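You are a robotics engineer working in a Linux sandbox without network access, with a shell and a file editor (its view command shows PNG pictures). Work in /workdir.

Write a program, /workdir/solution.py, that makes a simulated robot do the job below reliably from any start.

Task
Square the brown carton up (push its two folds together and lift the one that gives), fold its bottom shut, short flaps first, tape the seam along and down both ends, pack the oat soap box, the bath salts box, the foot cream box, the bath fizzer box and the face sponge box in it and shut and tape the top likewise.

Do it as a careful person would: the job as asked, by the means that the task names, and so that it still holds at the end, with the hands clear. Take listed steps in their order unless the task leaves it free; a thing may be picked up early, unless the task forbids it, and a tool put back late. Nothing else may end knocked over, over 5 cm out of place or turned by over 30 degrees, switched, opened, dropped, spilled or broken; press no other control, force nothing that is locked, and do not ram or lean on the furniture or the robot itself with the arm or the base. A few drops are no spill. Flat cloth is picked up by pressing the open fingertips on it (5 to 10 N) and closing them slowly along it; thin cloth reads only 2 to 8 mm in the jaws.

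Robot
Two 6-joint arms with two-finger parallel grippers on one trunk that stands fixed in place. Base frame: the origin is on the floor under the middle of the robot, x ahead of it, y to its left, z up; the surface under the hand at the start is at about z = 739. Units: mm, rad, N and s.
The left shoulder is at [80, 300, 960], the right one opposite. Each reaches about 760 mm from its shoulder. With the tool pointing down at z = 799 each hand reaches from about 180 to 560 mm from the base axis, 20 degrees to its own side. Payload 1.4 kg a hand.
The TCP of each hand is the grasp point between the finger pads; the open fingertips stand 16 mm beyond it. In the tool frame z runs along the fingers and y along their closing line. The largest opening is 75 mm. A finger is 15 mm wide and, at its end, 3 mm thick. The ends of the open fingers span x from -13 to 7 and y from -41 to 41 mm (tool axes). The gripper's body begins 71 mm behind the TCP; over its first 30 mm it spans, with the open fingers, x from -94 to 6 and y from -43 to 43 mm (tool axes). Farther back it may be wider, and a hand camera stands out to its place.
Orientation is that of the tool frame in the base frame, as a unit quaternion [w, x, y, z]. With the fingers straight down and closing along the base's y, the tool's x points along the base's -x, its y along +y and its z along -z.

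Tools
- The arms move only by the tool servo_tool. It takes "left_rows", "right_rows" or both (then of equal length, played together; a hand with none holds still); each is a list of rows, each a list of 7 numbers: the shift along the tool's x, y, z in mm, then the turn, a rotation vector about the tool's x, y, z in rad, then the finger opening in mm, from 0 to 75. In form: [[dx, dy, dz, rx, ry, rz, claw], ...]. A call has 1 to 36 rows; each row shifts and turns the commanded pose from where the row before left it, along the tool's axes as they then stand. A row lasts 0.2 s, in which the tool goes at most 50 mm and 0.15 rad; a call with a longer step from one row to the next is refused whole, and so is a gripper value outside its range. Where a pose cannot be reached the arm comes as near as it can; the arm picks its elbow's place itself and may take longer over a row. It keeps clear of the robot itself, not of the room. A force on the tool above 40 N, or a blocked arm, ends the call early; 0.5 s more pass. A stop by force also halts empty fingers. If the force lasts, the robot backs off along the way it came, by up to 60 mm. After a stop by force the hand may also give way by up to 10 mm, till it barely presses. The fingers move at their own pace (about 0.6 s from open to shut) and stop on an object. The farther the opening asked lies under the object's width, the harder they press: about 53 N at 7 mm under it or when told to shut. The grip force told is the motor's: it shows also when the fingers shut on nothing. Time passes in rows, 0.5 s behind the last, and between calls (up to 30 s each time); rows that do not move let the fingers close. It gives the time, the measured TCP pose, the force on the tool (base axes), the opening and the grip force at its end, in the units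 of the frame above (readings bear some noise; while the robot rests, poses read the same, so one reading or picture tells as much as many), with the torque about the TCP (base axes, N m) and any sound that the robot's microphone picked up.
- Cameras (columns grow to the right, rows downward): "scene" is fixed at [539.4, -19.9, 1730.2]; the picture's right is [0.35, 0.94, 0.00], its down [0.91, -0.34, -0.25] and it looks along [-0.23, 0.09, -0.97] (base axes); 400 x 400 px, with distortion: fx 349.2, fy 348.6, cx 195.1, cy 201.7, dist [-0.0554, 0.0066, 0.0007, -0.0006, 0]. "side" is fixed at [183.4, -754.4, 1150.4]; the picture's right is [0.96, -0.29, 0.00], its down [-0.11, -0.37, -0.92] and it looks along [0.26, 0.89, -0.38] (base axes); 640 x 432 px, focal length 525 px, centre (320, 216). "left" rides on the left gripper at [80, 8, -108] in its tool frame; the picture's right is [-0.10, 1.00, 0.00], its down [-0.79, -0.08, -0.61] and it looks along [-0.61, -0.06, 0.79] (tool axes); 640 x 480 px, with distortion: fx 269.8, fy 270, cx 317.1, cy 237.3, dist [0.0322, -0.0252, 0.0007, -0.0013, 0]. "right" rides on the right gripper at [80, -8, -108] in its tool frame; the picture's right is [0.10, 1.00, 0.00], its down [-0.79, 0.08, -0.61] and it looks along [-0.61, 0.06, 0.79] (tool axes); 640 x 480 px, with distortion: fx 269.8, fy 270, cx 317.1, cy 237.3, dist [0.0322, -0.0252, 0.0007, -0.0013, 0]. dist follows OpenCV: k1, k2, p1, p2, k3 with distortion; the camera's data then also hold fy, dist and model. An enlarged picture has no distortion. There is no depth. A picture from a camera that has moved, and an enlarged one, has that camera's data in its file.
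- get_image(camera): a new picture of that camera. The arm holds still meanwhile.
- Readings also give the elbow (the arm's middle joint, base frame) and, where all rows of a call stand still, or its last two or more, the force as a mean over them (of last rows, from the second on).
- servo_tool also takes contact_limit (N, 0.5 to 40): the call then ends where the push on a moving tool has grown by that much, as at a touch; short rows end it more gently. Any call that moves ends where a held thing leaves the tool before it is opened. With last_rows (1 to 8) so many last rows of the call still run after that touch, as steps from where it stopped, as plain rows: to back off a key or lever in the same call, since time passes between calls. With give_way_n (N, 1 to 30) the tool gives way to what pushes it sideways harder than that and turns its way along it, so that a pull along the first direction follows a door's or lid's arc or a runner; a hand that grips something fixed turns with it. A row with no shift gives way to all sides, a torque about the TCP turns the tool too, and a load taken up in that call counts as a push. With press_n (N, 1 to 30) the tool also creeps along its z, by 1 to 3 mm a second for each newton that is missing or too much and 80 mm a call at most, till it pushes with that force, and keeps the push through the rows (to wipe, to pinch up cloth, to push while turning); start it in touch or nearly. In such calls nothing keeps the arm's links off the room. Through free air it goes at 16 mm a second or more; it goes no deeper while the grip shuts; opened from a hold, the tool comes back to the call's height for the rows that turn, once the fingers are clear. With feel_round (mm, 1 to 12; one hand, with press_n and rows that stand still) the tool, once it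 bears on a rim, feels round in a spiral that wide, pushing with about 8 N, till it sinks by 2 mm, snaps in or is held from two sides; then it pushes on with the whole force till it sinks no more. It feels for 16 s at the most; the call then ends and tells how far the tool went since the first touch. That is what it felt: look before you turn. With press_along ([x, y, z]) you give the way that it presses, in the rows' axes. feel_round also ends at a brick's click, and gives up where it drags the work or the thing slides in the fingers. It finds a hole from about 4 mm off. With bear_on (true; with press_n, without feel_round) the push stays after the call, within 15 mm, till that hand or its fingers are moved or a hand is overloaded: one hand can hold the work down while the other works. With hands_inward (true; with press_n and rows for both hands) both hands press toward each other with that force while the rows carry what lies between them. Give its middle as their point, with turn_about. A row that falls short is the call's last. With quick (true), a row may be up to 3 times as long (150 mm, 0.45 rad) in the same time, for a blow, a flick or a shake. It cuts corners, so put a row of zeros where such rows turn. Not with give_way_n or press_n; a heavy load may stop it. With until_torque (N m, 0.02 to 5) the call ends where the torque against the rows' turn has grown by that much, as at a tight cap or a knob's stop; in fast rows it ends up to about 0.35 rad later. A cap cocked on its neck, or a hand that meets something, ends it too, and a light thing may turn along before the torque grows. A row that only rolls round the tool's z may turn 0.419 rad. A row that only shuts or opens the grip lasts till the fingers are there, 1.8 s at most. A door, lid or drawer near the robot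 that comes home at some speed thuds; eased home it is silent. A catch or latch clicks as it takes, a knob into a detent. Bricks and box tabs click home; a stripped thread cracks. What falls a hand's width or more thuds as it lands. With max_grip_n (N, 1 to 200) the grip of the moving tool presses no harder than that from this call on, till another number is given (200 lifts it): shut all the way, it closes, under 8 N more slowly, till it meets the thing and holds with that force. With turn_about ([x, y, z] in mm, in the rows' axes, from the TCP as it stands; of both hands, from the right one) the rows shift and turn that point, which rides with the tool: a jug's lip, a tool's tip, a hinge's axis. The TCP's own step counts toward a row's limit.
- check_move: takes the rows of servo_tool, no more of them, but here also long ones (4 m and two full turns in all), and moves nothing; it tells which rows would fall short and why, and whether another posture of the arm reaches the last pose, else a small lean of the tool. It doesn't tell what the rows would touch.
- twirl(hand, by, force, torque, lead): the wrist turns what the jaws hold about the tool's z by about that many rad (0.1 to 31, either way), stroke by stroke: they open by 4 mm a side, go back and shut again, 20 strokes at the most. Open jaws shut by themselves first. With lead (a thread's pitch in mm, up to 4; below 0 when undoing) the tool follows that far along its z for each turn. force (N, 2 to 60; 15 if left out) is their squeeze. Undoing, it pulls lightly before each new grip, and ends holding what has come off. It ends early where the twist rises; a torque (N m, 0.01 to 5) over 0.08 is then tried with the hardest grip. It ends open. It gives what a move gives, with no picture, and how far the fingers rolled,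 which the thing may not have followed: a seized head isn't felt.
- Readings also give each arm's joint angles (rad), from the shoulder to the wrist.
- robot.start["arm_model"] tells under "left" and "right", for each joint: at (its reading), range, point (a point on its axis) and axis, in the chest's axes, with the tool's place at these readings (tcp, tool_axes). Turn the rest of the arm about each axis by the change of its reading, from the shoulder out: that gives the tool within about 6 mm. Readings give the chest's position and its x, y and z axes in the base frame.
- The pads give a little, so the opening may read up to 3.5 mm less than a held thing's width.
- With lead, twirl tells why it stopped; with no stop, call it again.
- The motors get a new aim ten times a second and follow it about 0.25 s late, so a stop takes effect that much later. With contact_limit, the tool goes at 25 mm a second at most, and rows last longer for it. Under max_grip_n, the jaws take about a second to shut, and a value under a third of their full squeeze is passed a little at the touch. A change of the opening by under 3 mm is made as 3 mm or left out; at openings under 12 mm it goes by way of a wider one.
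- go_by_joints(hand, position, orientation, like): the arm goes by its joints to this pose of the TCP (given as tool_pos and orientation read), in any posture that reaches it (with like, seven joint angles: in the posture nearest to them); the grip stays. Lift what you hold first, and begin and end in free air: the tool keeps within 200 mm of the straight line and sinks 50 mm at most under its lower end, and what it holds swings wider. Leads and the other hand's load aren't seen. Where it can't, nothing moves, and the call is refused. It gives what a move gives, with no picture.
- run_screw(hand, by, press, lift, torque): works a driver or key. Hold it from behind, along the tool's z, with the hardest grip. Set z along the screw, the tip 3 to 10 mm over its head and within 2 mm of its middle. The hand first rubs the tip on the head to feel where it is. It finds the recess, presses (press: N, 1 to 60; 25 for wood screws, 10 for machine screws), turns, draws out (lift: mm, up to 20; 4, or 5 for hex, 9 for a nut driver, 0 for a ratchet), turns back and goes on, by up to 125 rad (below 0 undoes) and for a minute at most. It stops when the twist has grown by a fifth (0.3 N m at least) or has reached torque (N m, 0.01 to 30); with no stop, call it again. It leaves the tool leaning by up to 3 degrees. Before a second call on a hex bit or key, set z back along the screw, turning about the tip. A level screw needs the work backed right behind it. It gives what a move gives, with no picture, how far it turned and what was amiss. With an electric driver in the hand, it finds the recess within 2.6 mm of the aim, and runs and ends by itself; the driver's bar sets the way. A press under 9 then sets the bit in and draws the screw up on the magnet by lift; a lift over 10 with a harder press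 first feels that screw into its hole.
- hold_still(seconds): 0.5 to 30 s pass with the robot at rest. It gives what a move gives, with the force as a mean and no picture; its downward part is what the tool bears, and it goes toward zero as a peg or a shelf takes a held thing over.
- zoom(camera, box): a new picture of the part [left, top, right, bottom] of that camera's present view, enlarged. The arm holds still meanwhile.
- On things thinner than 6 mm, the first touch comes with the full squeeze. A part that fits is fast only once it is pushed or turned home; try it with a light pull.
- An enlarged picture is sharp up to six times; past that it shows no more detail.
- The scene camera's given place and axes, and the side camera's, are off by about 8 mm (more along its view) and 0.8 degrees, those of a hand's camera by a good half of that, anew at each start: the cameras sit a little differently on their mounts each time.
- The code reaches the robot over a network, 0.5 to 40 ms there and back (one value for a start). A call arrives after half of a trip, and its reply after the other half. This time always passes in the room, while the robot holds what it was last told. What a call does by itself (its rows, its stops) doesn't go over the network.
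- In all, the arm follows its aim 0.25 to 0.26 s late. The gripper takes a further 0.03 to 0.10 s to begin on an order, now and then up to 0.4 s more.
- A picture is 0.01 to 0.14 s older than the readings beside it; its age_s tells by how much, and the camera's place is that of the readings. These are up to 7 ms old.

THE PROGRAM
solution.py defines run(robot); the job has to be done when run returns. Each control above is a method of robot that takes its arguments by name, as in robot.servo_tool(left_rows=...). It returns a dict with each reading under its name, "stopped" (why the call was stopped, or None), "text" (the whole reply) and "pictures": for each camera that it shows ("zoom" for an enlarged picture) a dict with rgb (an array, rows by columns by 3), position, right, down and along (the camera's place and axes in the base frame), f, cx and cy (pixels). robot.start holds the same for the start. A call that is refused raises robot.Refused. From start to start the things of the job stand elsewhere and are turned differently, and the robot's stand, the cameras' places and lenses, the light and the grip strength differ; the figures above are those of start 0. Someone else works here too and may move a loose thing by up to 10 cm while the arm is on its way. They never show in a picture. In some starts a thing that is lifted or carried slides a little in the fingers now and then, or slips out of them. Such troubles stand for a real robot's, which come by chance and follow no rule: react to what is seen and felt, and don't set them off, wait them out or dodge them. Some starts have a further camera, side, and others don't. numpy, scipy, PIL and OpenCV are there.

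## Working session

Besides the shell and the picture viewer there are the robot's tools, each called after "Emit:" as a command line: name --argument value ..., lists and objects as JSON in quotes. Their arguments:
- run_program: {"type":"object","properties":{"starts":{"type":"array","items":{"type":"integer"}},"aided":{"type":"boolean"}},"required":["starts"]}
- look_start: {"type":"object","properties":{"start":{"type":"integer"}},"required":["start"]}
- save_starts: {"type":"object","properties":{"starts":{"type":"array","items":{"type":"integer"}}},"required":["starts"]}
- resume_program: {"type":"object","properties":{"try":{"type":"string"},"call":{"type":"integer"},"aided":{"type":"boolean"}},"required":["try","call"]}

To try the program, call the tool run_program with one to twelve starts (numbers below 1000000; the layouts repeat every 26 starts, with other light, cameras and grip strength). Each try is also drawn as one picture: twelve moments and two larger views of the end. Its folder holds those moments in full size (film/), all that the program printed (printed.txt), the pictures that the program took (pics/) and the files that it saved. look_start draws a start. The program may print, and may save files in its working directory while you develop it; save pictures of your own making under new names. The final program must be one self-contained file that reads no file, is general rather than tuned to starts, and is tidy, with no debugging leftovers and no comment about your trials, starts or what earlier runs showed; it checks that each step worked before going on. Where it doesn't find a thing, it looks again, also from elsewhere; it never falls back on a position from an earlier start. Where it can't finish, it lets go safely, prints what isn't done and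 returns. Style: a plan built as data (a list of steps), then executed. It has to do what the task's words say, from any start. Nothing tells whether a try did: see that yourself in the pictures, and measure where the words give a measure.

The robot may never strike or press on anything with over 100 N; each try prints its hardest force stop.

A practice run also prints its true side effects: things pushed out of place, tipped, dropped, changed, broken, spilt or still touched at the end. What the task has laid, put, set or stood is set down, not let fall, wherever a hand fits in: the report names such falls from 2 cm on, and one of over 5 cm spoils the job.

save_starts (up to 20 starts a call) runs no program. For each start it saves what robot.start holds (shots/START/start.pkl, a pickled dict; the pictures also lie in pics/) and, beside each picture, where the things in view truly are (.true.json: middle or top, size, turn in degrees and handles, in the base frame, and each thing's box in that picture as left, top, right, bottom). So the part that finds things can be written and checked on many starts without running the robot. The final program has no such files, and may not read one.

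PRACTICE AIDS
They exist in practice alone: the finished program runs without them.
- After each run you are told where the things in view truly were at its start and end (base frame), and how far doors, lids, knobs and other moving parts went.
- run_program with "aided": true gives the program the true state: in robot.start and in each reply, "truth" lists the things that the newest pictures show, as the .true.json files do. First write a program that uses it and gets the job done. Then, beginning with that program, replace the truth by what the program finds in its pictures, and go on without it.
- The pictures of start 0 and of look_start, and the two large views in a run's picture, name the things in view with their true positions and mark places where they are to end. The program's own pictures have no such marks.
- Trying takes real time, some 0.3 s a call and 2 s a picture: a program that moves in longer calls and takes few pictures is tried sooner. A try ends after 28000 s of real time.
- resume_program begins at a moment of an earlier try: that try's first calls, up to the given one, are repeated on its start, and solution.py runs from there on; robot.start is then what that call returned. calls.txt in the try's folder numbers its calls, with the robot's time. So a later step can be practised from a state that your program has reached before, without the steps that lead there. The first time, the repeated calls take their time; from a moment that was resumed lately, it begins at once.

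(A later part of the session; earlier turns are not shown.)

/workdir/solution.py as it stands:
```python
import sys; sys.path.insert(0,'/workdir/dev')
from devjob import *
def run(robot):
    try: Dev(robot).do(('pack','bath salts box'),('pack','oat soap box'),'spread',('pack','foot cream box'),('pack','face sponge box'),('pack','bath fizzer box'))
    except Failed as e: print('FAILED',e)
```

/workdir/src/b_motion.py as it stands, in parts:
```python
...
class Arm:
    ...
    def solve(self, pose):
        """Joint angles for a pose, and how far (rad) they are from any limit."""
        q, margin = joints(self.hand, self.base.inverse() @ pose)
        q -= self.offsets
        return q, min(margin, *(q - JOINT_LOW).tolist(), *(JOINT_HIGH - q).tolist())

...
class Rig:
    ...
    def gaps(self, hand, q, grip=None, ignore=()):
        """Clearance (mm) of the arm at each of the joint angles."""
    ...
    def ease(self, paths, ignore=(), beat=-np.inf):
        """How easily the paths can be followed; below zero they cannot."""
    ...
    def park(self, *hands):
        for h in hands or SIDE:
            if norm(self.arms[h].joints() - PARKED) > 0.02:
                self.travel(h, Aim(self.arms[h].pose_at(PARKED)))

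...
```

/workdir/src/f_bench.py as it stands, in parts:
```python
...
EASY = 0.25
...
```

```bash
    right = [gun_aim(carton.top, place) for place in (READY, *STRIP[1][:2])]
    return ways(lambda lean: {"right": right, "left": holding(carton, lean)["left"][::2]}, (35, 25, 45), load=GUN)


def steadyings(carton):
    """The gun's way over the far half of the seam, and the ways for the left hand beside it."""
    right = [gun_aim(carton.top, place) for place in (*STRIP[2][:2], *STRIP[3][:2], TEAR)]

    def both(R, along):
        left = steadying(carton.top, R, along)["left"]
        return {"right": right, "left": left[:1] * 2 + left[2:] * 3}
    return [ways(lambda: {"right": right}, load=GUN), ways(both, INWARD, (50, 90), load=GUN)]


def closings(carton):
    alone, steadied = steadyings(carton)
    return [alone, holdings(carton), steadied, long_foldings(carton, 1),
            long_foldings(carton._replace(flaps=(90, 45, 90, 0)), -1)]


def rolled(carton):
    """The carton as it rolls a quarter turn over its far foot edge."""
    bounds = carton.bounds()
    corner = np.sign((np.cross(UP, carton.pose.R[:, 0]) + UP) @ carton.pose.R) * (0, 1, 1)
    edge = bounds.pose @ Pose(-corner * bounds.half)
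    return [carton._replace(pose=edge @ Pose(ZERO, turn(EX, a)) @ edge.inverse() @ carton.pose)
            for a in range(0, 91, 15)]


def rollings(carton):
    """The fingertips lift it by points low on the near side, between which it swings."""
    R = carton.pose.R
    return slidings(rolled(carton), np.cross(UP, R[:, 0]) @ R * (0, 55, 36) - 22 * UP @ R, EX, 8)


def placings(hand, carton):
    return [ways(functools.partial(placing, carton, GIFTS[name].size / 2, slot, hand),
                 (12, 5, 0), (0, -8), (0, 180), (20, 0)) for name, slot in SLOTS.items()]


# ---------------------------------------------------------------- the job

class Job(Bench):
    """The steps. Each does what is still missing of its goal, and raises Failed if it falls short."""

    packer = "left"

    def approach(self, paths):
        """Bring the hands to the first aims of their paths, and an idle one out of the way."""
        rig = self.rig
        for h in SIDE:
            if h not in paths and not rig.arms[h].load.weight:
                rig.park(h)
        for h, path in paths.items():
            if h == "left" and "right" in paths and rig.ease({h: path[:1]}, rig.blocks) < EASY:
                rig.park("right")
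            rig.travel(h, path[0])

    def follow(self, paths, first=1, last=None, **options):
        self.rig.move({h: path[first:last] for h, path in paths.items()}, **options)

    def let_go(self):
        """Bring the hands clear, and put what they hold back where it lay."""
        self.rig.withdraw()
        for h, arm in self.rig.arms.items():
            if arm.load.weight:
                self.set_down(h, self.place(arm.load.names[0]))
        self.rig.park()

    # ------------------------------------------------------------ moving things

    def slide(self, goal):
        """Slide the carton toward a goal between two fingertips."""
        carton = self.carton
        if carton.is_flat:
            force, grips = 5, [(along * np.cross(EY, out) + 4 * EY, out)
                               for out in (EX, UP, -UP) for along in (0, -50, 50, -95, 95)]
        elif carton.below:
            force, grips = 8 + len(self.packed), [(vec(0, along, 10), EX) for along in (0, 45, -45)]
            if abs(carton.pose.R[2, 2]) > 0.9:
                grips += [(along * EX, s * EY) for along in (0, 60, -60) for s in (1, -1)]
        else:
            force, grips = 2 + carton.flaps[0] / 22, [(vec(0, along, -22), EX) for along in (0, 45, -45)]
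        for share in (1, 0.6, 0.3):
            course = [carton._replace(pose=carton.pose.toward(goal.pose, t)) for t in np.linspace(0, share, 5)]
            pairs = [[self.rate(way, ["table"], enough=EASY + 0.1) for way in slidings(course, *grip, force)]
                     for grip in grips]
            left, right = max(pairs, key=lambda pair: min(pair[0][0], pair[1][0], EASY))
            if min(left[0], right[0]) > 0:
                self.note("slide", option=(share, pairs.index([left, right]), left[:2], right[:2]))  # DEV
                paths = {**left[2], **right[2]}
                self.approach(paths)
                self.guesses.append(course[-1])
                self.follow(paths, speed=12)
                self.expect(course[-1])
                return self.see_carton()
        raise Failed("the arms have no room for moving the carton")

    def bring(self, needs, *space):
        """Move the carton to where the hands can do what is needed."""
        for _ in range(4):
            goal, _ = self.station(self.carton, needs, *space)
            if apart(goal.pose, self.carton.pose) < 1:
                return
            self.slide(goal)

    def pickings(self, name, pose, hand, grasp):
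        """Down to a thing, with the fingers open round it."""
        blocks = self.rig.blocks
        wide = 20 + 2 * abs(grasp.R[:2, 1]) @ blocks[name].half[:2] / norm(grasp.R[:2, 1]) if name in GIFTS else 60
        near = [block for other, block in blocks.items() if other not in (name, "handle")]
        return {hand: [Aim(pose @ grasp + up * UP, round(wide), ZERO, near) for up in (70, 32, 0)]}

    def take(self, name, hand, grasp):
        """Look at a thing from just over it, grip it and lift it."""
        rig, planned = self.rig, self.place(name)
        self.approach(self.pickings(name, planned, hand, grasp))
        seen = planned
        for _ in range(6):
            before, seen = seen, self.see(name, [self.eyes.look(hand)])
            half = rig.blocks[name].half
            turns = range(0, 360, 90 if half[0] == half[1] else 180) if name in GIFTS else [0]
            seen = min((seen @ level(0, 0, 0, yaw) for yaw in turns), key=lambda pose: apart(pose, before))
            self.mark(name, seen)
            if norm(seen.p - before.p) < 4:
                break
            rig.wait(0.5)
        over, *down = self.pickings(name, seen, hand, grasp)[hand]
        if apart(over.pose, rig.arms[hand].aim.pose) > 30:
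            raise Failed("the %s has been moved" % name)
        lag = rig.steer(hand, down, 12)
        rig.grip(hand, 0, GENTLY if name in GIFTS else 200)
        self.note("grip", option=(lag, rig.width(hand), rig.reading[hand + "_grasp_force"]))  # DEV
        rig.arms[hand].load = load(name, half, grasp)
        thickness = over.grip - 20 if name in GIFTS else 22
        if (not -5 < rig.width(hand) - thickness < 3 + 30 * abs(grasp.R[2, 1])
                or self.see_load(hand, grasp.inverse().p, (8, 1, 2, 2)) > 14):
            self.release(hand, over.grip)
            raise Failed("the fingers have missed the " + name)
        rig.move({hand: Aim(over.pose, 0)}, 15)

    def release(self, hand, opening):
        self.rig.arms[hand].load = NO_LOAD
        self.rig.grip(hand, opening, GENTLY)
        self.rig.grip(hand, opening)

    def set_down(self, hand, pose):
        rig, arm = self.rig, self.rig.arms[hand]
        name = arm.load.names[0]
        self.approach({hand: [Aim(pose @ arm.load.grasp + 60 * UP, 0)]})
        self.see_load(hand, ZERO, SLIP)
        over, _, low = self.pickings(name, pose, hand, arm.load.grasp)[hand]
        rig.move({hand: Aim(low.pose + 12 * UP, 0)}, 15)
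        arm.load = NO_LOAD
        self.mark(name, pose)
        try:
            rig.move({hand: Aim(low.pose, 0)}, 4, rest=1)
        finally:
            self.release(hand, low.grip)
        rig.move({hand: over})
        self.see(name, [self.eyes.look(hand)])

    # ------------------------------------------------------------ squaring

    def pry(self, paths):
        """Squeeze the folds, the right one at the height of its crease, and lift it till it gives."""
        rig = self.rig
        for h, path in paths.items():
            felt = (rig.pose(h).p - path[1].pose.p) * UP
            path[:] = [aim._replace(pose=aim.pose + felt) for aim in path]

        def go(k, lift, force=1):
            left, right = paths["left"][k], paths["right"][k]
            rig.move({"left": left, "right": Aim(right.pose + lift * UP, 0, force * right.force)}, 8, rest=1)
            return norm(rig.pose("right") @ TIP - rig.pose("left") @ TIP)

        lift = 5.5
        for _ in range(6):
            go(1, lift, 0)
            lag = lift + (paths["right"][1].pose @ TIP - rig.pose("right") @ TIP)[2]
            go(1, lift + lag, 0)
            if go(2, lift + lag) < 350 or (shut := go(3, lift)) < 335:
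                self.note("slipped", option=lift, snap=None)  # DEV
                go(1, 20, 0)
                lift -= 2.5
                continue
            self.follow(paths, 4, 6, speed=8)
            self.note("open", option=(lift, lag, shut, go(6, 0)))  # DEV
            if go(6, 0) < shut - 8:
                return
            go(3, lift)
            lift += 1.5
        go(1, 20, 0)
        raise Failed("the carton's folds do not give")

    def square(self):
        rig = self.rig
        if self.carton.is_flat:
            self.bring(lambda carton: [squarings(carton), reachings(lying(carton.flat, 90))],
                       lambda carton: [carton, lying(carton.flat, 135)])
        carton, flat = self.carton, self.carton.flat
        paths = squaring(carton, *self.choose("squaring", squarings(carton), ["table"], 0.2)[0])
        self.approach(paths)
        self.guesses = [lying(flat, angle) for angle in (0, 22, 34, 50, 70, 90)]
        self.follow(paths, 1, 2, speed=10, rest=2)
        if carton.is_flat:
            self.pry(paths)
        self.follow(paths, 7 if carton.is_flat else 2, speed=10)
        onward = overbending(flat, Aim(rig.pose("right")))
        self.follow(onward, 0, 1, speed=6, rest=1)
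        rig.shift("left", flat.R @ (-20, 0, 20))
        rig.shift("left", flat.R @ (-110, -40, 130))
        self.follow(onward, 1, 4, speed=10)
        self.note("over", snap=None)  # DEV
        rig.wait(10)
        self.follow(onward, 4, speed=12)
        self.expect(*self.guesses[::-1])
        self.see_carton()
        if abs(self.carton.skew) > 7:
            raise Failed("the carton does not stay square")

    def stand(self):
        first = self.carton
        if first.is_upright:
            return

        def standings(last):
            return ways(functools.partial(standing, first.pose, last.pose), SIDE, SWINGS, (1, -1))

        upright = first._replace(pose=level(*first.pose.p[:2], self.height + BRIM, heading(first.pose.R[:, 0])))
        last, _ = self.station(upright, lambda carton: [*short_foldings(carton), standings(carton)])
        (hand, *_), paths = self.choose("standing the carton up", standings(last))
        self.approach(paths)
        self.guesses += [last, upright]
        try:
            self.follow(paths, 1, 4, rest=2)
            self.follow(paths, 4, -1, speed=18)
        finally:
            self.rig.grip(hand, 40)
        self.follow(paths, -1)
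        self.expect(last, first)
        self.see_carton()
        if not self.carton.is_upright:
            raise Failed("the carton does not stand")

    # ------------------------------------------------------------ folding

    def fold_short(self):
        self.bring(short_foldings)
        _, paths = self.choose("the short flaps", short_foldings(self.carton)[2])
        self.approach(paths)
        self.follow(paths, speed=10)
        self.note("in", snap=None)  # DEV
        self.rig.wait(15)
        self.rig.move({h: [Aim(aim.pose, 0) for aim in path[-2:3:-1]] for h, path in paths.items()}, 15)
        self.expect(self.carton._replace(flaps=(90, 0, 90, 0)))
        self.rig.move({h: Aim(arm.aim.pose + 45 * UP, 0) for h, arm in self.rig.arms.items()})
        self.see_carton()
        if min(self.carton.flaps[::2]) < 81:
            raise Failed("a short flap does not stay down")

    def fold_long(self):
        self.bring(closings)
        for side in (1, -1):
            if self.carton.flaps[2 - side] < 30:
                _, paths = self.choose("a long flap", long_foldings(self.carton, side))
                self.approach(paths)
                self.follow(paths, 1, -1, speed=10)
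                self.note("long", snap=None)  # DEV
                self.rig.wait(10)
                self.follow(paths, -1, speed=14)
                self.expect(self.carton.bent(2 - side, 45))
                self.see_carton()
        if min(self.carton.flaps[1::2]) < 30:
            raise Failed("a long flap has not been folded")

    def turn_over(self):
        if not self.carton.below:
            self.expect(Carton(self.carton.pose @ Pose(ZERO, turn(EX, 180)), below=90, skew=-self.carton.skew))
        while not self.carton.is_upright:
            self.bring(rollings, lambda carton: rolled(carton)[::6])
            first, last = rolled(self.carton)[::6]
            left, right = (self.choose("turning the carton over", way)[1] for way in rollings(first))
            self.approach({**left, **right})
            self.guesses.append(last)
            self.follow({**left, **right}, speed=10)
            self.expect(last, first)
            self.see_carton()
            if self.carton.pose.R[2, 2] < first.pose.R[2, 2] + 0.5:
                raise Failed("the carton has not rolled over")

    # ------------------------------------------------------------ taping

    def move_gun(self, goals, grasps=()):
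        """Lay the gun at one of some poses, where the hand can then take it in these grasps."""
        def whole(goal, lean, flip):
            holds = [(self.gun, gun_grasp(lean, flip)), *((goal, g) for g in (gun_grasp(lean, flip), *grasps))]
            return {"right": [aim for pose, grasp in holds
                              for aim in self.pickings("tape gun", pose, "right", grasp)["right"][::2]]}

        (goal, *grasp), _ = self.choose("moving the tape gun", ways(whole, goals, (0, 15, 30, 45), (1, -1)),
                                        self.rig.blocks, 0.2)
        self.take("tape gun", "right", gun_grasp(*grasp))
        self.set_down("right", goal)

    def turn_gun(self):
        """Lay the gun across its tray, unless the wrist can already take it the right way round."""
        as_it_lies = ways(lambda: self.pickings("tape gun", self.gun, "right", TAPING_GRASP))
        if self.rate(as_it_lies, self.rig.blocks)[0] < 0:
            tray = self.gun_home.inverse() @ self.rig.blocks["tape tray"].pose.p
            self.move_gun([self.gun_home @ level(tray[0] + along, tray[1] - 5, HUB[2], yaw) @ Pose(-HUB)
                           for along in (35, -20, -80, 80) for yaw in range(50, 151, 10)], [TAPING_GRASP])

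    def return_gun(self):
        self.move_gun([self.gun_home @ level(*HUB, yaw) @ Pose(-HUB - back * EX)
                       for back in (0, 15) for yaw in (0, 8, -8)])
        if apart(self.gun @ Pose(HUB), self.gun_home @ Pose(HUB)) > 50:
            raise Failed("the tape gun is not at its place")

    def hold(self):
        """Press the long flaps shut with the left hand."""
        paths = holding(self.carton, *self.choose("holding the flaps", holdings(self.carton), enough=EASY)[0])
        self.approach(paths)
        self.follow(paths, speed=10, rest=2)
        self.note("held", snap=None)  # DEV
        if self.rig.lag("left", paths["left"][-1])[2] < -14:
            raise Failed("the long flaps do not shut")

    def roll(self, stroke, aside):
        """Press the roller on and run it along a stroke; tells whether tape was heard to come off."""
        rig, top, normal = self.rig, self.carton.top @ Pose(aside * EY), stroke.normal
        first, last, off = vec(*stroke.first), vec(*stroke.last), vec(normal[0], normal[2], 0)
        press, trim, heard = 5.5 + 1.5 * normal[2], ZERO, len(rig.sounds)
        legs = np.linspace(first, last, 2 + int(norm((last - first)[:2]) / 22))
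        self.see_load("right", ZERO, SLIP)
        grasp = rig.arms["right"].load.grasp
        o = []  # DEV
        for place, force in ((first + 10 * off, 0), (first, 1), *((leg, press) for leg in legs),
                             (last + 2 * off, 0), (last + 12 * off, 0)):
            aim = gun_aim(top, place, grasp, -force * normal)
            n = len(rig.sounds)  # DEV
            rig.move({"right": aim._replace(pose=aim.pose + top.R @ trim)}, 7, rest=1)
            lag = rig.lag("right", aim) @ top.R
            trim = np.clip(trim + 0.7 * (lag - normal * (lag @ normal) * (force > 0)), -20, 20)
            o.append("%d,%d,%d" % tuple(((place[0], 0, place[1]) - lag).round()) + "".join(w[0].upper() for w in rig.sounds[n:]))  # DEV
        self.note("roll", option=o[2:])  # DEV
        return rig.sounds[heard:].count("rip") >= len(legs) - 2

    def lay_strip(self, stroke):
        if not any(self.roll(stroke, aside) for aside in (0, 12, -12)):
            raise Failed("the tape does not stick")

    def tape(self):
        rig, top = self.rig, self.carton.top

        def gun_at(place):
            return gun_aim(top, place, rig.arms["right"].load.grasp)

        steady = steadying(top, *self.choose("steadying the carton", steadyings(self.carton)[1])[0])
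        self.turn_gun()
        self.take("tape gun", "right", TAPING_GRASP)
        self.hold()
        self.expect(self.carton._replace(flaps=(90,) * 4), self.carton._replace(flaps=(90, 45, 90, 45)))
        rig.travel("right", gun_at(READY))
        self.lay_strip(STRIP[0])
        rig.move({"right": gun_at((-134, 24, 5))}, 10)
        self.lay_strip(STRIP[1])
        rig.shift("left", 60 * UP, speed=12)
        rig.travel("left", steady["left"][0])
        self.lay_strip(STRIP[2])
        rig.move({"right": gun_at((134, 24, 56))}, 10)
        self.follow(steady, speed=10, rest=1)
        self.lay_strip(STRIP[3])
        heard = len(rig.sounds)
        for lift in (0, 25, 50):
            if "snap" not in rig.sounds[heard:]:
                rig.move({"right": gun_at(TEAR + lift * EY)}, 15)
        self.note("cut", option=rig.sounds[heard:], snap=None)  # DEV
        rig.move({"left": steady["left"][1::-1]}, 12)
        self.set_down("right", self.gun)
        self.see_carton()
        if min(self.carton.flaps[1::2]) < 80:
            raise Failed("the tape does not hold the flaps")

    # ------------------------------------------------------------ packing

    def make_ready(self):
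        """Move the open carton to where one hand, if possible the left, reaches into it."""
        for self.packer in SIDE:
            if self.station(self.carton, functools.partial(placings, self.packer), best=-0.05)[1] > -0.05:
                break
        self.bring(functools.partial(placings, self.packer))

    def packings(self, name):
        box, hand, slot = self.rig.blocks[name], self.packer, SLOTS[name]

        def whole(lean, tilt, facing, yaw, entry):
            half = np.abs(turn(UP, facing) @ box.half)
            picked = self.pickings(name, box.pose, hand, gift_grasp(box.half, slot, facing, tilt))
            return {hand: picked[hand][::2] + placing(self.carton, half, slot, hand, lean, tilt, yaw, entry)[hand]}
        return ways(whole, (12, 5, 0), (0, -8), facings(box.half), (0, 180), (20, 0))

    def fetch(self, name):
        """Set a box that is hard to reach down where the packing hand can take it from above."""
        box, slot = self.rig.blocks[name], SLOTS[name]

        def picked(slant, hand, facing):
            return self.pickings(name, box.pose, hand, gift_grasp(box.half, slot, facing, *slant))

        (slant, hand, facing), _ = self.choose("reaching the " + name, ways(picked, GIFT_GRASPS, SIDE, facings(box.half)),
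                                               self.rig.blocks, 0.12)
        grasp, best = gift_grasp(box.half, slot, facing, *slant), (0, None)
        for x, y, yaw, k in SPOTS:
            pose = level(x, y, self.height + box.half[2], yaw)
            if 90 * k in facings(box.half) and self.room(Block(pose, box.half), name) > 25:
                holds = (hand, grasp), (self.packer, gift_grasp(box.half, slot, 90 * k, 0))
                ease = min(self.rig.ease(self.pickings(name, pose, *hold), (*self.rig.blocks, "other arm"), best[0])
                           for hold in holds)
                if ease > best[0]:
                    best = ease, pose
                if ease > EASY:
                    break
        if not best[1]:
            raise Failed("there is no room to set the %s down" % name)
        self.take(name, hand, grasp)
        self.set_down(hand, best[1])

    def pack(self, name):
        rig, hand = self.rig, self.packer
        if self.rate(self.packings(name), rig.blocks, enough=0.05)[0] < 0.05:
            self.fetch(name)
        (_, tilt, facing, *_), paths = self.choose("packing the " + name, self.packings(name), rig.blocks, 0.12)
        over, _, *path = paths[hand]
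        grasp = gift_grasp(rig.blocks[name].half, SLOTS[name], facing, tilt)
        self.take(name, hand, grasp)
        rig.travel(hand, path[0])
        self.see_load(hand, ZERO, SLIP)
        slid = path[-1].pose.R @ (rig.arms[hand].load.centre - grasp.inverse().p)
        rig.steer(hand, shifted(path[1:-2], -slid), 14)
        for across in (0, 6, -6):
            down = shifted(path[-2:], across * self.carton.pose.R[:, 1] - slid)
            lag = rig.steer(hand, [down[0], *down], 14, 30)
            self.note("low", option=lag)  # DEV
            if lag[2] > -9:
                break
        else:
            raise Failed("the %s does not go in" % name)
        self.release(hand, over.grip - 13)
        rig.move({hand: [Aim(aim.pose) for aim in path[-2:0:-1]]}, 14)
        self.see_packed([name, *self.packed][:2 if len(self.packed) == 1 else 1], [self.eyes.look(hand)])
        self.note("placed", inside=1)  # DEV
        rig.move({hand: Aim(path[0].pose)})
        if name not in self.packed:
            raise Failed("the %s does not show in the carton" % name)

    def spread(self):
        """Open the fingers between the two outer boxes, which slides them to the walls."""
        rig, hand = self.rig, self.packer
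        across = np.mean([box.pose.p[1] for box in self.packed.values()])
        _, paths = self.choose("the gap in the carton", ways(functools.partial(spreading, self.carton, across, hand),
                                                             (0, 180), (20, 0)))
        path, middle = paths[hand], self.carton.pose.R @ (0, -1 - across, 0)
        self.approach(paths)
        rig.steer(hand, path[1:], 14)
        rig.move({hand: [Aim(path[-1].pose + t * middle, 39 * t) for t in (0.35, 0.55, 0.75, 0.88, 1)]}, rest=3)
        rig.move({hand: [Aim(aim.pose + middle, 20) for aim in path[:0:-1]]}, 14)
        self.see_packed(list(self.packed), [self.eyes.look(hand)])
        self.note("spread", inside=1)  # DEV
        rig.move({hand: Aim(path[0].pose)})
        if np.ptp([box.pose.p[1] for box in self.packed.values()]) < 93:
            raise Failed("the gap between the boxes is too narrow")

    # ------------------------------------------------------------ carrying the plan out

    def recover(self, step):
        """After a failure, bring the hands clear and see how things stand."""
        self.let_go()
        if self.carton:
            self.see_carton()
            for name in step.things:
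                if name in GIFTS:
                    self.eyes.peer(self.packer, self.carton.pose.p, 380, (0, 25))
                    self.see_packed([name], [self.eyes.look(self.packer)])
                if name not in self.packed:
                    self.see(name)

    def attempt(self, step):
        for tries in range(4):
            try:
                if tries:
                    self.recover(step)
                if not self.packed.keys() & step.things:
                    step.action(self, *GIFTS.keys() & step.things)
                return True
            except Failed as trouble:
                print("%s: %s" % (step.goal, trouble))
                self.note("failed", failed=1)  # DEV
        return False


Step = namedtuple("Step", "goal action things", defaults=((),))


def shutting(end):
    return [Step("fold the short %s flaps in" % end, Job.fold_short),
            Step("fold the long %s flaps over them" % end, Job.fold_long),
            Step("tape the %s seam along and down both ends" % end, Job.tape, ["tape gun"])]


def packing(*names):
    return [Step("pack the " + name, Job.pack, [name]) for name in names]


PLAN = [Step("find the things on the table", Job.survey),
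        Step("square the carton up", Job.square),
        Step("stand it with its bottom up", Job.stand),
        *shutting("bottom"),
        Step("turn the carton over", Job.turn_over),
        Step("bring it within reach", Job.make_ready),
        *packing("bath salts box", "oat soap box"),
        Step("make room between them", Job.spread),
        *packing("foot cream box", "face sponge box", "bath fizzer box"),
        *shutting("top"),
        Step("put the tape gun back", Job.return_gun, ["tape gun"])]


def run(robot):
    job = Job(robot)
    for k, step in enumerate(PLAN):
        if not job.attempt(step):
            print("Not done: " + "; ".join(step.goal for step in PLAN[k:]))
            break
    job.attempt(Step("bring the hands clear", Job.let_go))
E
git mv 2>/dev/null; rm src/f_job.py; python3 - <<'E'
s=open('src/a_geometry.py').read()
s=s.replace('''Block = namedtuple''','''def apart(a, b):
    """How far two poses lie apart, with a degree counted as 2 mm."""
    return norm(a.p - b.p) + 2 * np.degrees(norm(turn_vector(a.R.T @ b.R)))


Block = namedtuple''')
open('src/a_geometry.py','w').write(s)
s=open('src/b_motion.py').read()
s=s.replace('''class Arm:''','''def shifted(path, by):
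    return [aim._replace(pose=aim.pose + by) for aim in path]


class Arm:''')
s=s.replace("def steer(self, hand, path, speed):","def steer(self, hand, path, speed, limit=20):").replace("if norm(lag) > 20:","if norm(lag) > limit:")
a=s.index("    def choose(self"); b=s.index("    def route(")
s=s[:a]+s[b:]
open('src/b_motion.py','w').write(s)
s=open('src/c_vision.py').read()
s=s.replace('''        """Correct arms, cameras and views so that the views agree.

        Gives the table's height and the places of the marks that were seen twice.
        """''','''        """Correct arms, cameras and views so that the views agree; gives the table's height."""''').replace("        points = meet(x)[2]\n","        unpack(x)\n").replace("return height + x[0], points[good]","return height + x[0]")
open('src/c_vision.py','w').write(s)

s=open('src/d_find.py').read()
a=s.index('def swings'); b=s.index('def flat_shape'); s=s[:a]+s[b:]
s=s.replace("Pose(34.5 * EX), 9 * EY) for a in range(0, 360, 30)]","Pose(34.5 * EX), 6 * EY) for a in range(0, 360, 20)]")
a=s.index('    def bounds(self):'); b=s.index('    def panels')
s=s[:a]+'''    @property
    def flat(self):
        """The pose that the lying carton would have if it were pressed flat."""
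        return self.pose @ lying(Pose(), 90 - self.skew).pose.inverse()

    @property
    def is_flat(self):
        return self.skew == 90

    @property
    def is_upright(self):
        return self.pose.R[2, 2] > 0.9

    def bent(self, k, angle):
        return self._replace(flaps=(*self.flaps[:k], angle, *self.flaps[k + 1:]))

    def bounds(self):
        low, high = 54 if self.below else 126, 54 + 72 * cos(min(90, *np.abs(self.flaps)))
        half = vec(114 + 72 * sin(self.skew) ** 2, 4 + 75 * cos(self.skew), (high + low) / 2)
        return Block(self.pose @ Pose(UP * (high - low) / 2), half)

'''+s[b:]
s=s.replace('"""The squared carton. Its','"""The carton. Its')
a=s.index('def find_carton')
s=s[:a]+'''def lying(flat, angle):
    """The flat carton, opened till its short walls stand at an angle."""
    return Carton(flat @ Pose((75 * cos(angle) - 75, 0, 72 * sin(angle)), axes(-EY, -EX)), skew=90 - angle)


def find_carton(tracer, guess, reach):
    """The carton that fits best near a guess, and how clearly its edges show."""
    def merit(carton):
        return (tracer.support(carton.panels()) - 0.3).sum() - np.abs(np.subtract(carton.flaps, guess.flaps)).sum() / 40

    def refined(carton):
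        def changed(x):
            return Carton(Pose(carton.pose.p + (x[0], x[1], 0), turn(UP, x[2]) @ carton.pose.R),
                          tuple(carton.flaps + x[4:]), carton.below, carton.skew + x[3])
        return changed(tracer.refine(lambda x: changed(x).panels(), (8, 8, 5, 3, 3, 3, 3, 3)))

    yaws = range(-(reach // 12) * 4, reach // 3 + 1, 4)
    if guess.is_flat:
        pose, support = tracer.locate(flat_shape, guess.flat, reach, yaws, 8)
        return lying(pose, 0), min(support + 0.03, tracer.support(flat_shape(pose), [1, 2]).mean() + 0.08)
    poses = tracer.search(lambda pose: guess._replace(pose=pose).panels(), guess.pose, reach, yaws, 8)
    carton = max((refined(guess._replace(pose=pose)) for pose in poses), key=merit)
    if guess.is_upright and guess.flaps[1] < 80:
        for k in (1, 3, 0, 2):
            carton = max((carton.bent(k, angle) for angle in (carton.flaps[k], *range(-15, 106, 5))), key=merit)
        carton = refined(carton)
    return carton, tracer.support(carton.panels()).mean()
'''
open('src/d_find.py','w').write(s)

s=open('src/e_paths.py').read()
a=s.index('def squaring'); b=s.index('def overbending')
s=s[:a]+'''def squaring(carton, lean, ahead, along):
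    """Down beside both folds, into them, up with the right one, and on till the carton is square."""
    table, start = carton.flat @ Pose((-75, along, -7)), 90 - carton.skew

    def aim(s, point, force=ZERO, angle=0):
        return tip_aim(table, point, axes(vec(s * sin(lean), ahead + angle / 400, -cos(lean)), -EY), 0, force)

    def corner(angle):
        return vec(112 + 150 * cos(angle), 0, 4 + 150 * sin(angle))

    def squeeze(angle):
        return np.interp(angle, (35, 50, 70, 90), (17, 11, 8, 7)) * unit(corner(angle) + (110, 0, -4))

    fold, other, push = vec(-113, 0, 2), corner(start) + (1, 0, -2), squeeze(start) * (1 if carton.is_flat else 0.4)
    left = [aim(1, fold + (-12, 0, 70)), aim(1, fold - 10 * EX, -2 * UP), aim(1, fold, vec(4, 0, -2)),
            aim(1, fold, push * EX - 3 * UP)]
    right = [aim(-1, other + (12, 0, 70)), aim(-1, other + 10 * EX, -2 * UP * carton.is_flat),
             aim(-1, other, -4 * unit(push)), aim(-1, other, -push)]
    for angle in np.maximum((10, 22, 35, 50, 70, 90), start):
        left.append(aim(1, fold, squeeze(angle) * EX - 2 * UP))
        right.append(aim(-1, corner(angle), -squeeze(angle), angle))
    return {"left": left, "right": right}


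'''+s[b:]
s=s.replace("def standing(first, last, foot, hand, swing, flip):","def standing(first, last, hand, swing, flip, stages=6):").replace("edge = Pose((0, 79, -foot))","edge = Pose((0, 79, -BRIM))").replace("np.linspace(0, 1, 7)[1:]:\n        place","np.linspace(0, 1, stages + 1)[1:]:\n        place").replace("path + [Aim(path[-1].pose, 40), Aim(path[-1].pose.back(55), 40)]","path + [Aim(path[-1].pose.back(55), 40)]")
s=s.replace('''def holding(top, lean, middle=0):
    """One open finger on each long flap presses both shut."""
''','''def holding(carton, lean):
    """One open finger on each long flap presses both shut."""
    top, middle = carton.top, 37.5 * (sin(carton.flaps[3]) - sin(carton.flaps[1]))
''').replace("def steadying(top, along, R):","def steadying(top, R, along):")
a=s.index('def gun_load'); b=s.index('Stroke = '); s=s[:a]+s[b:]
s=s.replace("TEAR = (150, 45, 56)","READY, TEAR = vec(-156, -66, 5), vec(150, 45, 56)").replace("def gun_aim(top, place, force=ZERO):","def gun_aim(top, place, grasp=TAPING_GRASP, force=ZERO):").replace("gun @ TAPING_GRASP, 0","gun @ grasp, 0")
a=s.index('FLOOR, BRIM ='); b=s.index('def entering')
s=s[:a]+'''SLOTS = {"bath salts box": Slot(-1, 0, 10, 26), "oat soap box": Slot(1, 0, 12, 21),
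         "foot cream box": Slot(0, 0, 14, 16), "face sponge box": Slot(-1, 38, 7, 19),
         "bath fizzer box": Slot(1, 32, 7, 24)}
FLOOR, BRIM = -45, 126
GENTLY = 28
SLIP = (6, 1, 2, 6)


def facings(half):
    """The turns of the tool over a box in which the jaws span it."""
    return [yaw for yaw in (0, 180, 90, 270) if half[0 if yaw % 180 else 1] < 30]


def gift_grasp(half, slot, facing, tilt, cant=0):
    """The tool pose on a box, tilted about the jaws' line and canted across it."""
    R = turn(EX, cant) @ turn(EY, tilt) @ axes(-UP, EX)
    along = -1.4 * tilt if abs(tilt) < 10 else 6 * sin(tilt)
    return level(0, 0, 0, facing) @ tip_at(vec(along, 0, half[2] - slot.depth), R)


def load(name, half, grasp):
    """The load that the tape gun is, or a box of this half size."""
    thing = grasp.inverse()
    if name in GIFTS:
        corners = thing @ np.array(list(itertools.product(*zip(8 - half, half - 8))))
        return Load((name,), grasp, np.column_stack([corners, np.full(8, 10)]), 1, thing.p, TIP)
    balls = np.column_stack([thing @ GUN_BALLS[:, :3], GUN_BALLS[:, 3]])
    return Load((name, "handle"), grasp, balls, 4.6, thing @ (-125, 45, -3), thing.p)


'''+s[b:]
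s=s.replace("aim(BRIM - 55, 0.3, 0.15 * entry), aim(pose.p[2] + 15, 0, 0)","aim(BRIM - 55, 0.3, 0.15 * entry), aim(pose.p[2] + 28, 0, 0)")
s=s.replace("def placing(carton, half, slot, hand, tilt, lean, yaw, entry):","def placing(carton, half, slot, hand, lean, tilt, yaw, entry):").replace("gift_grasp(half, slot, tilt), 2","gift_grasp(half, slot, 0, tilt), 2")
open('src/e_paths.py','w').write(s)

s=open('dev/devjob.py').read()
s=s.replace('from f_job import *','from g_job import *')
a=s.index('    def gap_middle')
s=s[:a]+'''    def do(s,first=0,last=None,tries=4):
        for k,step in list(enumerate(PLAN))[first:last]:
            s.rig.wait(.5); print('== %d %s (%.0f s, #%d)'%(k,' '.join(step.goal.split()[:4]),s.rig.reading['clock'],s.rig.robot.n),flush=True); s.rig.robot.save(True); s.left=tries
            if not s.attempt(step): print('GIVEN UP'); break
        if last is None: s.attempt(Step('clear',Job.let_go))
        s.rig.wait(.5); s.rig.robot.save(True)
class Stop(Exception): pass
'''
s=s.replace("        if DRY: return\n        if 'snap'","""        if 'failed' in k:
            if not DRY:
                print('  tips',*[s.carton.top.inverse()@(s.rig.pose(h)@TIP) for h in SIDE if s.carton],[f.lineno for f in traceback.extract_tb(sys.exc_info()[2]) if 'g_job' in f.filename]); snap(s.rig,'#%d'%s.rig.robot.n,SIDE,s.carton and s.carton.pose.p)
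                views=[s.eyes.look('scene',s.carton and s.carton.pose.p),*map(s.eyes.look,SIDE)]
            s.left-=1
            if not s.left: raise Stop()
        if DRY: return
        if 'snap'""").replace("import sys; sys","import sys,traceback; sys")
s=s.replace("s.__dict__.setdefault('packer','left')","s.__dict__.setdefault('guesses',[s.carton]); s.rig.blocks.pop('gun',0) and s.mark('tape gun',s.gun)")
s=s.replace("    if isinstance(o,(tuple,list)):","    if isinstance(o,Pose): return '%d,%d/%d'%(*o.p[:2],heading(o.R[:,0]))\n    if isinstance(o,(tuple,list)):")
s=s.replace("' sk%.1f f%s'%(f.skew,I(f.flaps))","' sk%.1f f%s q%s'%(f.skew,I(f.flaps),I(100*np.array(s.supports)))").replace("if not f: return 'NOTHING'","if not f: return 'NOTHING '+I(100*np.array(s.supports if what=='carton' else []))")
open('dev/devjob.py','w').write(s)
s=open('dev/dry3.py').read()
a=s.index('class DryJob'); b=s.index('def world')
s=s[:a]+'''class DryJob(Dev):
    def see_gun(s,views=None): s.mark('tape gun',s.gun)
    def see_gift(s,name,views=None): pass
    def see_load(s,*a): return 0
    def roll(s,*a): return Job.roll(s,*a) or 1
    def see_packed(s,names,views=None):
        for n in names: s.packed[n]=Block(Pose((0,50*SLOTS[n].side,-25)),GIFTS[n].size/2); s.rig.blocks.pop(n,0)
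    def see_carton(s,views=None): views or s.eyes.watch(s.carton.pose.p); s.expect(s.carton)
'''+s[b:]
s=s.replace("j.see_flat(); j.see_gun()","j.expect(lying(j.flat,0)); j.see_gun()").replace("'gun','handle'","'tape gun','handle'").replace("'f_job'","'g_job'")
a=s.index("        try: j.do("); b=s.index("def why")
s=s[:a]+"        try: j.do(*(list(map(int,sys.argv[2:])) or [1]),tries=1)\n        except Stop: pass\n"+s[b:]
s=s.replace("            if B and a.grip==0: return","            if not B and a.grip==0: return s.rep()|{h+'_width':22}\n            if B and a.grip==0: return").replace("22 if a.load.weight>3 else 3","22 if a.load.weight else 3")
open('dev/dry3.py','w').write(s)
open('go.sh','w').write('''cat > /workdir/solution.py <<F
import sys; sys.path.insert(0,'/workdir/dev')
from devjob import *
def run(robot):
    try: Dev(robot).do($1)
    except Stop: print('STOPPED')
F
''')
E
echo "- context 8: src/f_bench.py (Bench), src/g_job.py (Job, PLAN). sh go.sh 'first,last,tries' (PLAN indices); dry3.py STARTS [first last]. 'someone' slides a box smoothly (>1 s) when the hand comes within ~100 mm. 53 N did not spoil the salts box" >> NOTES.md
time python3 dev/dry3.py 4 | cut -c1-150 | grep -v -E "^  (grip|low|roll|open|cut)"
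```

```text
##### 4
== 1 square the carton up (0 s, #1)
  station 0.09 (386 -219 71 82) cpu1
  slide  (1 0 (0.379 (10 45)) (0.296 (10 0))) cpu2
  station 0.19 (386 -219 71 0) cpu2
  squaring 0.19 (30 0.4 20) cpu2
== 2 stand it with its (64 s, #32)
  station 0.08 (350 -148 87 92) cpu42
  standing the carton up 0.19 (left 72 1) cpu43
== 3 fold the short bottom (82 s, #43)
  station 0.19 (350 -148 87 0) cpu43
  the short flaps 0.19 ((40 0) (15 0)) cpu43
== 4 fold the long bottom (121 s, #55)
  station 0.12 (470 -108 135 222) cpu49
  slide  (0.6 2 (0.567 (10 45)) (0.36 (40 45))) cpu49
  station 0.15 (452 -164 132 82) cpu51
  slide  (1 1 (0.496 (10 45)) (0.109 (40 45))) cpu51
  station 0.25 (452 -164 132 0) cpu52
  a long flap 0.39 (left ([-0.1  0.9 -0.5] 65.1)) cpu52
  a long flap 0.42 (left ([-0.1 -0.9 -0.5] 65.1)) cpu52
== 5 tape the bottom seam (222 s, #92)
  steadying the carton 0.25 ([-0.6  0.6 -0.5] 90) cpu52
  moving the tape gun 0.26 (512,-554/32 0 1) cpu52
  holding the flaps 0.25 (45) cpu52
== 6 turn the carton over (366 s, #177)
  station 0.08 (302 -204 83.8 251) cpu58
  slide  (1 2 (0.576 (10 45)) (0.00924 (25 30))) cpu58
  station 0.22 (302 -204 83.8 0) cpu59
  turning the carton over 0.24 (25 45) cpu59
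  turning the carton over 0.22 (10 30) cpu59
  station 0.11 (386 -106 83.8 170) cpu60
  slide  (1 0 (0.516 (25 45)) (0.447 (25 45))) cpu60
  station 0.25 (386 -106 83.8 0) cpu61
  turning the carton over 0.37 (10 55) cpu61
  turning the carton over 0.51 (10 45) cpu61
== 7 bring it within reach (451 s, #212)
  station 0.11 (369 -40.5 59.8 218) cpu66
  station 0.11 (369 -40.5 59.8 218) cpu71
  slide  (1 2 (0.35 (25 45)) (0.194 (10 45))) cpu72
  station 0.25 (369 -40.5 59.8 0) cpu72
== 8 pack the bath salts (475 s, #221)
  reaching the bath salts box 0.22 ((15 0) left 180) cpu72
  packing the bath salts box 0.32 (12 0 180 0 20) cpu72
== 9 pack the oat soap (520 s, #253)
  reaching the oat soap box 0.18 ((15 0) left 180) cpu73
  packing the oat soap box 0.26 (5 0 180 0 20) cpu73
== 10 make room between them (564 s, #284)
  the gap in the carton 0.22 (180 20) cpu73
== 11 pack the foot cream (577 s, #294)
  reaching the foot cream box 0.12 ((-30 12) left 0) cpu73
  ! ('left', 537, 475, 469, 175) margin 0.21 ['gift tray']
  packing the foot cream box 0.26 (12 0 0 0 20) cpu73
== 12 pack the face sponge (627 s, #326)
  reaching the face sponge box 0.15 ((45 0) left 270) cpu73
  packing the face sponge box 0.31 (12 0 0 0 20) cpu74
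== 13 pack the bath fizzer (675 s, #357)
  reaching the bath fizzer box 0.05 ((45 12) left 270) cpu74
  packing the bath fizzer box 0.17 (12 0 0 180 20) cpu74
== 14 fold the short top (722 s, #388)
  station 0.25 (369 -40.5 59.8 0) cpu75
  the short flaps 0.39 ((40 0) (0 -15)) cpu75
== 15 fold the long top (762 s, #400)
  station -0.01 (459 -120 132 264) cpu84
  slide  (0.6 2 (0.474 (25 45)) (0.167 (10 45))) cpu85
  station 0.07 (453 -168 127 133) cpu90
  slide  (1 0 (0.5 (10 45)) (0.217 (40 45))) cpu91
  station 0.18 (453 -168 127 0) cpu91
  a long flap 0.44 (left ([-0.1  0.9 -0.5] 65.1)) cpu91
  a long flap 0.37 (left ([-0.1 -0.9 -0.5] 65.1)) cpu91
== 16 tape the top seam (861 s, #437)
  steadying the carton 0.18 ([-0.6  0.6 -0.5] 90) cpu92
  holding the flaps 0.43 (45) cpu92
== 17 put the tape gun (983 s, #509)
  moving the tape gun 0.26 (477,-636/-18 0 1) cpu92
real	1m33.498s
user	1m37.706s
sys	0m0.232s
```

```bash
cd /workdir && python3 - <<'E'
s=open('src/g_job.py').read()
s=s.replace('''            if h == "left" and "right" in paths and rig.ease({h: path[:1]}, rig.blocks) < EASY:
                rig.park("right")
''','''            if h == "left" and "right" in paths and rig.gaps(h, rig.arms[h].solve(path[0].pose)[0], 0, rig.blocks) < 30:
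                rig.park("right")
''')
open('src/g_job.py','w').write(s)
E
grep hold_still runs/075_start4/calls.txt | tail -3; sh go.sh "11,None,2"
```

```text
353 719.6 s hold_still
383 770.9 s hold_still
397 792.3 s hold_still
```

Emit:
resume_program --try "075_start4" --call 397 --aided true

```text
start 4: the program ran to its end; ended at 1259 s after 252 calls; force stops 0; side effects: none; picture: runs/076_start4/film.png
truly, at the start (base frame, mm): brown carton middle [420.0, -104.0, 738.0], turned -93.0 degrees; oat soap box middle [530.0, 124.0, 759.0], turned 3.0 degrees; brown carton inside top [375.0, -101.0, 815.0], turned -93.0 degrees; bath salts box middle [524.0, 213.0, 762.0], turned 8.0 degrees; foot cream box middle [625.0, 177.0, 759.0], turned -83.0 degrees; bath fizzer box middle [709.0, 139.0, 763.0], turned -89.0 degrees; face sponge box middle [699.0, 228.0, 758.0], turned -80.0 degrees; brown carton left bottom flap middle [337.0, -64.0, 745.0], turned to 0.0 degrees (shut 90.0, open 0.0); brown carton front bottom flap middle [331.0, -99.0, 738.0], turned to 0.0 degrees (shut 90.0, open 0.0); brown carton left wall middle [422.0, -69.0, 745.0], turned to 2.0 degrees (shut 90.0, open 0.0); brown carton back bottom flap middle [322.0, -248.0, 747.0], turned to 0.0 degrees (shut 90.0, open 0.0); brown carton back wall middle [411.0, -254.0, 747.0], turned to 178.0 degrees (shut 90.0, open 0.0); brown carton right bottom flap middle [324.0, -283.0, 741.0], turned to -0.0 degrees (shut 90.0, open 0.0); brown carton left top flap middle [507.0, -74.0, 745.0], turned to 0.0 degrees (shut 90.0, open 0.0); brown carton front top flap middle [508.0, -109.0, 738.0], turned to 0.0 degrees (shut 90.0, open 0.0); brown carton right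 wall middle [409.0, -289.0, 741.0], turned to 2.0 degrees (shut 90.0, open 0.0)
truly, at the end (base frame, mm): brown carton middle [570.0, -60.0, 789.0], turned -86.0 degrees; oat soap box middle [446.0, -65.0, 758.0], turned -85.0 degrees; brown carton inside top [493.0, -65.0, 744.0], turned -86.0 degrees; foot cream box middle [493.0, -59.0, 760.0], turned -84.0 degrees; bath fizzer box middle [464.0, -68.0, 795.0], turned -174.0 degrees; face sponge box middle [533.0, -72.0, 797.0], turned 96.0 degrees; brown carton right top flap middle [497.0, -140.0, 837.0], turned to 87.5 degrees (shut 90.0, open 0.0); brown carton back top flap middle [443.0, -71.0, 867.0], turned to 44.0 degrees (shut 90.0, open 0.0); brown carton right wall middle [500.0, -178.0, 789.0], turned to 88.8 degrees (shut 90.0, open 0.0); brown carton back wall middle [417.0, -72.0, 789.0], turned to 91.2 degrees (shut 90.0, open 0.0); brown carton front top flap middle [543.0, -61.0, 866.0], turned to 46.4 degrees (shut 90.0, open 0.0); brown carton left top flap middle [490.0, 8.0, 837.0], turned to 87.9 degrees (shut 90.0, open 0.0); carton leaflet middle [706.0, -343.0, 869.0], turned -102.0 degrees; tape tray middle [360.0, -544.0, 743.0], turned -110.0 degrees; brown carton left wall middle [486.0, 46.0, 789.0], turned to 88.8 degrees (shut 90.0, open 0.0); red tape gun middle [382.0, -584.0, 772.0], turned 35.0 degrees
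truly, parts that move: brown carton left bottom flap turns from 90 (shut) to 0 (open) degrees: 0 at the start, 0 to 89.9 on the way, 89.7 at the end; brown carton front bottom flap turns from 90 (shut) to 0 (open) degrees: 0 at the start, 0 to 90.2 on the way, 90 at the end; brown carton left wall turns from 90 (shut) to 0 (open) degrees: 2 at the start, 2 to 88.8 on the way, 88.8 at the end; brown carton back bottom flap turns from 90 (shut) to 0 (open) degrees: 0 at the start, 0 to 90.2 on the way, 90 at the end; brown carton back wall turns from 90 (shut) to 0 (open) degrees: 178 at the start, 91.2 to 178 on the way, 91.2 at the end; brown carton right bottom flap turns from 90 (shut) to 0 (open) degrees: -0 at the start, -0 to 89.9 on the way, 89.7 at the end; brown carton left top flap turns from 90 (shut) to 0 (open) degrees: 0 at the start, 0 to 145.2 on the way, 87.9 at the end; brown carton front top flap turns from 90 (shut) to 0 (open) degrees: 0 at the start, 0 to 61.3 on the way, 46.4 at the end
 1 0] w75 c[388 -51 789] az65 w89 th87.4 kb90 fb90 kt-1
   saw carton 388,-51 az65 sk-2.7 f5,-2,0,1 q61 | err 1,0,1 a-0.0 sk-2.6 f0,-1,0,0
   saw bath fizzer box 363,-37 az67 | err 1,1,2 a1.4
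== 14 fold the short top (1018 s, #161)
  station 0.25 (388 -50.5 65.1 0) 
  the short flaps 0.37 ((40 0) (0 -15)) 
#164 in L e[ 1  8 -6] F[-3 -2  4] w0 R e[-5 -1 -1] F[0 6 7] w0 c[387 -47 789] az67 w89 th87.4 kb90 lb90 rb90 kt-1 lt145 rt142
   saw carton 388,-49 az66 sk-3.1 f89,-2,85,1 q61 | err 1,-1,1 a-0.6 sk-2.6 f88,-1,85,0
== 15 fold the long top (1058 s, #174)
  station 0.08 (478 -129 131 248) 
  slide  (0.6 2 (0.387 (25 30)) (0.308 (25 30))) 
   saw carton 433,-75 az91 sk-1.7 f85,-1,86,1 q65 | err 1,1,1 a0.6 sk-2.6 f88,-1,85,0
  station 0.09 (463 -115 131 130) 
  slide  (1 1 (0.498 (10 45)) (0.212 (40 45))) 
   saw carton 479,-118 az115 sk-2.2 f85,-2,85,1 q65 | err 1,1,1 a0.2 sk-2.6 f88,-1,85,0
  station 0.14 (479 -118 132 32) 
  slide  (1 1 (0.496 (10 45)) (0.191 (40 45))) 
   saw carton 500,-115 az117 sk-1.8 f85,-2,86,0 q63 | err 1,0,1 a0.9 sk-2.6 f88,-1,85,0
  station 0.11 (470 -115 134 62) 
  slide  (1 1 (0.496 (10 45)) (0.172 (40 45))) 
   saw carton 492,-65 az92 sk-2.5 f86,0,84,-1 q65 | err -1,0,1 a-0.2 sk-2.6 f88,-1,85,0
  a long flap 0.44 (left ([ 0.   0.7 -0.7] 58)) 
#209 long L e[-2  1 -1] F[ 2 -1  0] w0 c[493 -66 789] az93 w89 th88.8 lb90 rb90 kt60 lt88 rt88
   saw carton 494,-67 az93 sk-1.4 f89,46,87,0 q67 | err 0,-1,1 a-0.2 sk-1.2 f88,46,88,0
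  a long flap 0.37 (left ([ 0.5 -0.7 -0.5] 61.3)) 
#220 long L e[-1 -4  1] F[-1  0  0] w0 c[493 -66 789] az93 w89 th88.8 kt44 ft61 lt88 rt88
   saw carton 494,-67 az93 sk-1.4 f87,45,86,46 q69 | err 0,-1,1 a-0.6 sk-1.2 f88,44,88,46
== 16 tape the top seam (1235 s, #229)
  steadying the carton -0.15 None 
tape the top seam along and down both ends: the arms have no room for steadying the carton
  tips [148.4 159.4 174.2] [-193.4  180.9  126.9] [537, 403]
#229 L e[ 2 -1 -6] F[0 0 0] w75 R e[1 1 0] F[0 0 0] w75 c[493 -66 789] az93 w89 th88.8 kb90 kt44 ft46 lt88 rt88
   saw carton 493,-67 az93 sk-1.5 f89,45,86,46 q68 | err 0,-1,1 a-0.5 sk-1.2 f88,44,88,46
   saw tape gun 527,-544 az35 | err 2,1,1 a0.0
  steadying the carton -0.15 None 
tape the top seam along and down both ends: the arms have no room for steadying the carton
  tips [-197.9  113.3  102. ] [-324.6  251.4  205.7] [537, 403]
#247 L e[ 2 -1 -1] F[ 0 -1  1] w75 R e[ 1  0 -3] F[ 0  1 -1] w75 c[493 -66 789] az93 w89 th88.8 kb90 kt44 ft46 lt88 rt88
STOPPED
```

```bash
cd /workdir && sed -n '1,/^== 14/p' runs/076_start4/printed.txt | cut -c1-190
```

```text
== 11 pack the foot cream (793 s, #1)
  reaching the foot cream box 0.14 ((-15 12) left 180) 
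   saw foot cream box 628,174 az97 | err 3,-3,2 a0.1
  grip  ([-1. -1. -1.] 0 0.1) 
pack the foot cream box: the fingers have missed the foot cream box
  tips [ 305.9 -121.8  -83.5] [-267.6   33.5  181. ] [537, 475, 469, 183]
#9 L e[ 1  2 -2] F[0 0 0] w56 R e[ 0  1 -1] F[0 0 0] w75 c[388 -51 789] az65 w89 th87.4 fb90 lb90
   saw carton 389,-50 az65 sk-2.5 f6,-1,0,1 q61 | err 1,1,1 a-0.6 sk-2.6 f0,-1,0,1
   saw foot cream box NOTHING 
   saw foot cream box 537,160 az98 | err 2,0,2 a0.9
  reaching the foot cream box 0.12 ((-15 0) left 180) 
   saw foot cream box 537,160 az98 | err 2,0,2 a0.1
  grip  ([-1. -1.  1.] 34.5 26) 
  load  (1.2 -0.1 0.5 -0.3) 
  load  (-0.5 -0.1 0.4 -2.1) 
   saw foot cream box 383,161 az0 | err -1,1,2 a-0.8
  packing the foot cream box 0.09 (12 0 180 180 20) 
   saw foot cream box 386,159 az0 | err 2,-1,2 a-0.7
  grip  ([-1. -0.  0.] 34.5 25.5) 
  load  (4.1 0.1 0.6 -0.5) 
  load  (0.7 -0.2 0.2 -1.4) 
  low  [-1.  1. -1.] 
   saw foot cream box 394,-46 az64 | err 3,-1,1 a-1.4
   in: soap [  4  46 -31] 0 salts [  4 -47 -26] 0 cream [  7   0 -29] 0
== 12 pack the face sponge (889 s, #64)
  reaching the face sponge box 0.22 ((45 0) left 90) 
   saw face sponge box 703,227 az94 | err 4,-1,2 a-5.3
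   saw face sponge box 703,228 az100 | err 4,0,2 a0.5
  grip  ([-2. -1. -3.] 53.2 25.5) 
  load  (2.8 0 0.1 -0.1) 
  load  (-2.2 -0.1 0.1 -0.2) 
   saw face sponge box 381,162 az0 | err 2,1,2 a-0.9
  packing the face sponge box 0.19 (12 0 180 0 20) 
   saw face sponge box 379,161 az0 | err 0,0,2 a-0.3
  grip  ([-2. -0.  1.] 43.5 24.5) 
  load  (7.7 -0.1 0.6 -0.3) 
  load  (1.1 -0.2 0.2 -0.8) 
  low  [-2.  1. -5.] 
   saw face sponge box 422,-78 az69 | err 2,-4,1 a3.6
   in: soap [  4  46 -31] 0 salts [  4 -47 -26] 0 cream [  7  -1 -29] 0 sponge [ -8 -38   8] 0
== 13 pack the bath fizzer (941 s, #101)
  reaching the bath fizzer box 0.11 ((45 12) left 180) 
   saw bath fizzer box 729,135 az103 | err 20,-4,-5 a12.3
   saw bath fizzer box 733,138 az89 | err 24,-1,-5 a-1.8
   saw bath fizzer box 730,135 az103 | err 21,-4,-5 a12.7
   saw bath fizzer box 734,138 az0 | err 25,-1,-5 a-1.6
   saw bath fizzer box 730,135 az103 | err 21,-4,-5 a12.9
   saw bath fizzer box 734,138 az0 | err 25,-1,-5 a-1.6
  grip  ([-3. -2. -5.] 49 24.1) 
  load  (-1.9 0.1 -0.2 0) 
  load  (-0.6 0.2 -0.2 0.3) 
   saw bath fizzer box 356,149 az31 | err 1,0,2 a-0.4
  packing the bath fizzer box 0.15 (5 0 180 0 20) 
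   saw bath fizzer box 356,150 az122 | err 1,1,2 a0.0
  grip  ([-0.  0.  1.] 48.8 25.5) 
  load  (0 0 0 0) 
  load  (0 0 0 0) 
  low  [-1.  0. -3.] 
   saw bath fizzer box NOTHING 
   in: soap [  4  47 -31] 0 salts [  5 -46 -26] 0 cream [  7   0 -29] 0 fizzer [ 1 29  6] -89 sponge [ -7 -39   8] 1
pack the bath fizzer box: the bath fizzer box does not show in the carton
  tips [ -3.1  15.8 123.3] [-266.9   31.8  181.3] [537, 498]
#146 L e[ 0 -1 -7] F[ 0  0 -1] w57 R e[ 1  1 -1] F[0 1 0] w75 c[388 -51 789] az65 w89 th87.4 kb90 fb90 kt-1
   saw carton 388,-51 az65 sk-2.7 f5,-2,0,1 q61 | err 1,0,1 a-0.0 sk-2.6 f0,-1,0,0
   saw bath fizzer box 363,-37 az67 | err 1,1,2 a1.4
== 14 fold the short top (1018 s, #161)
```

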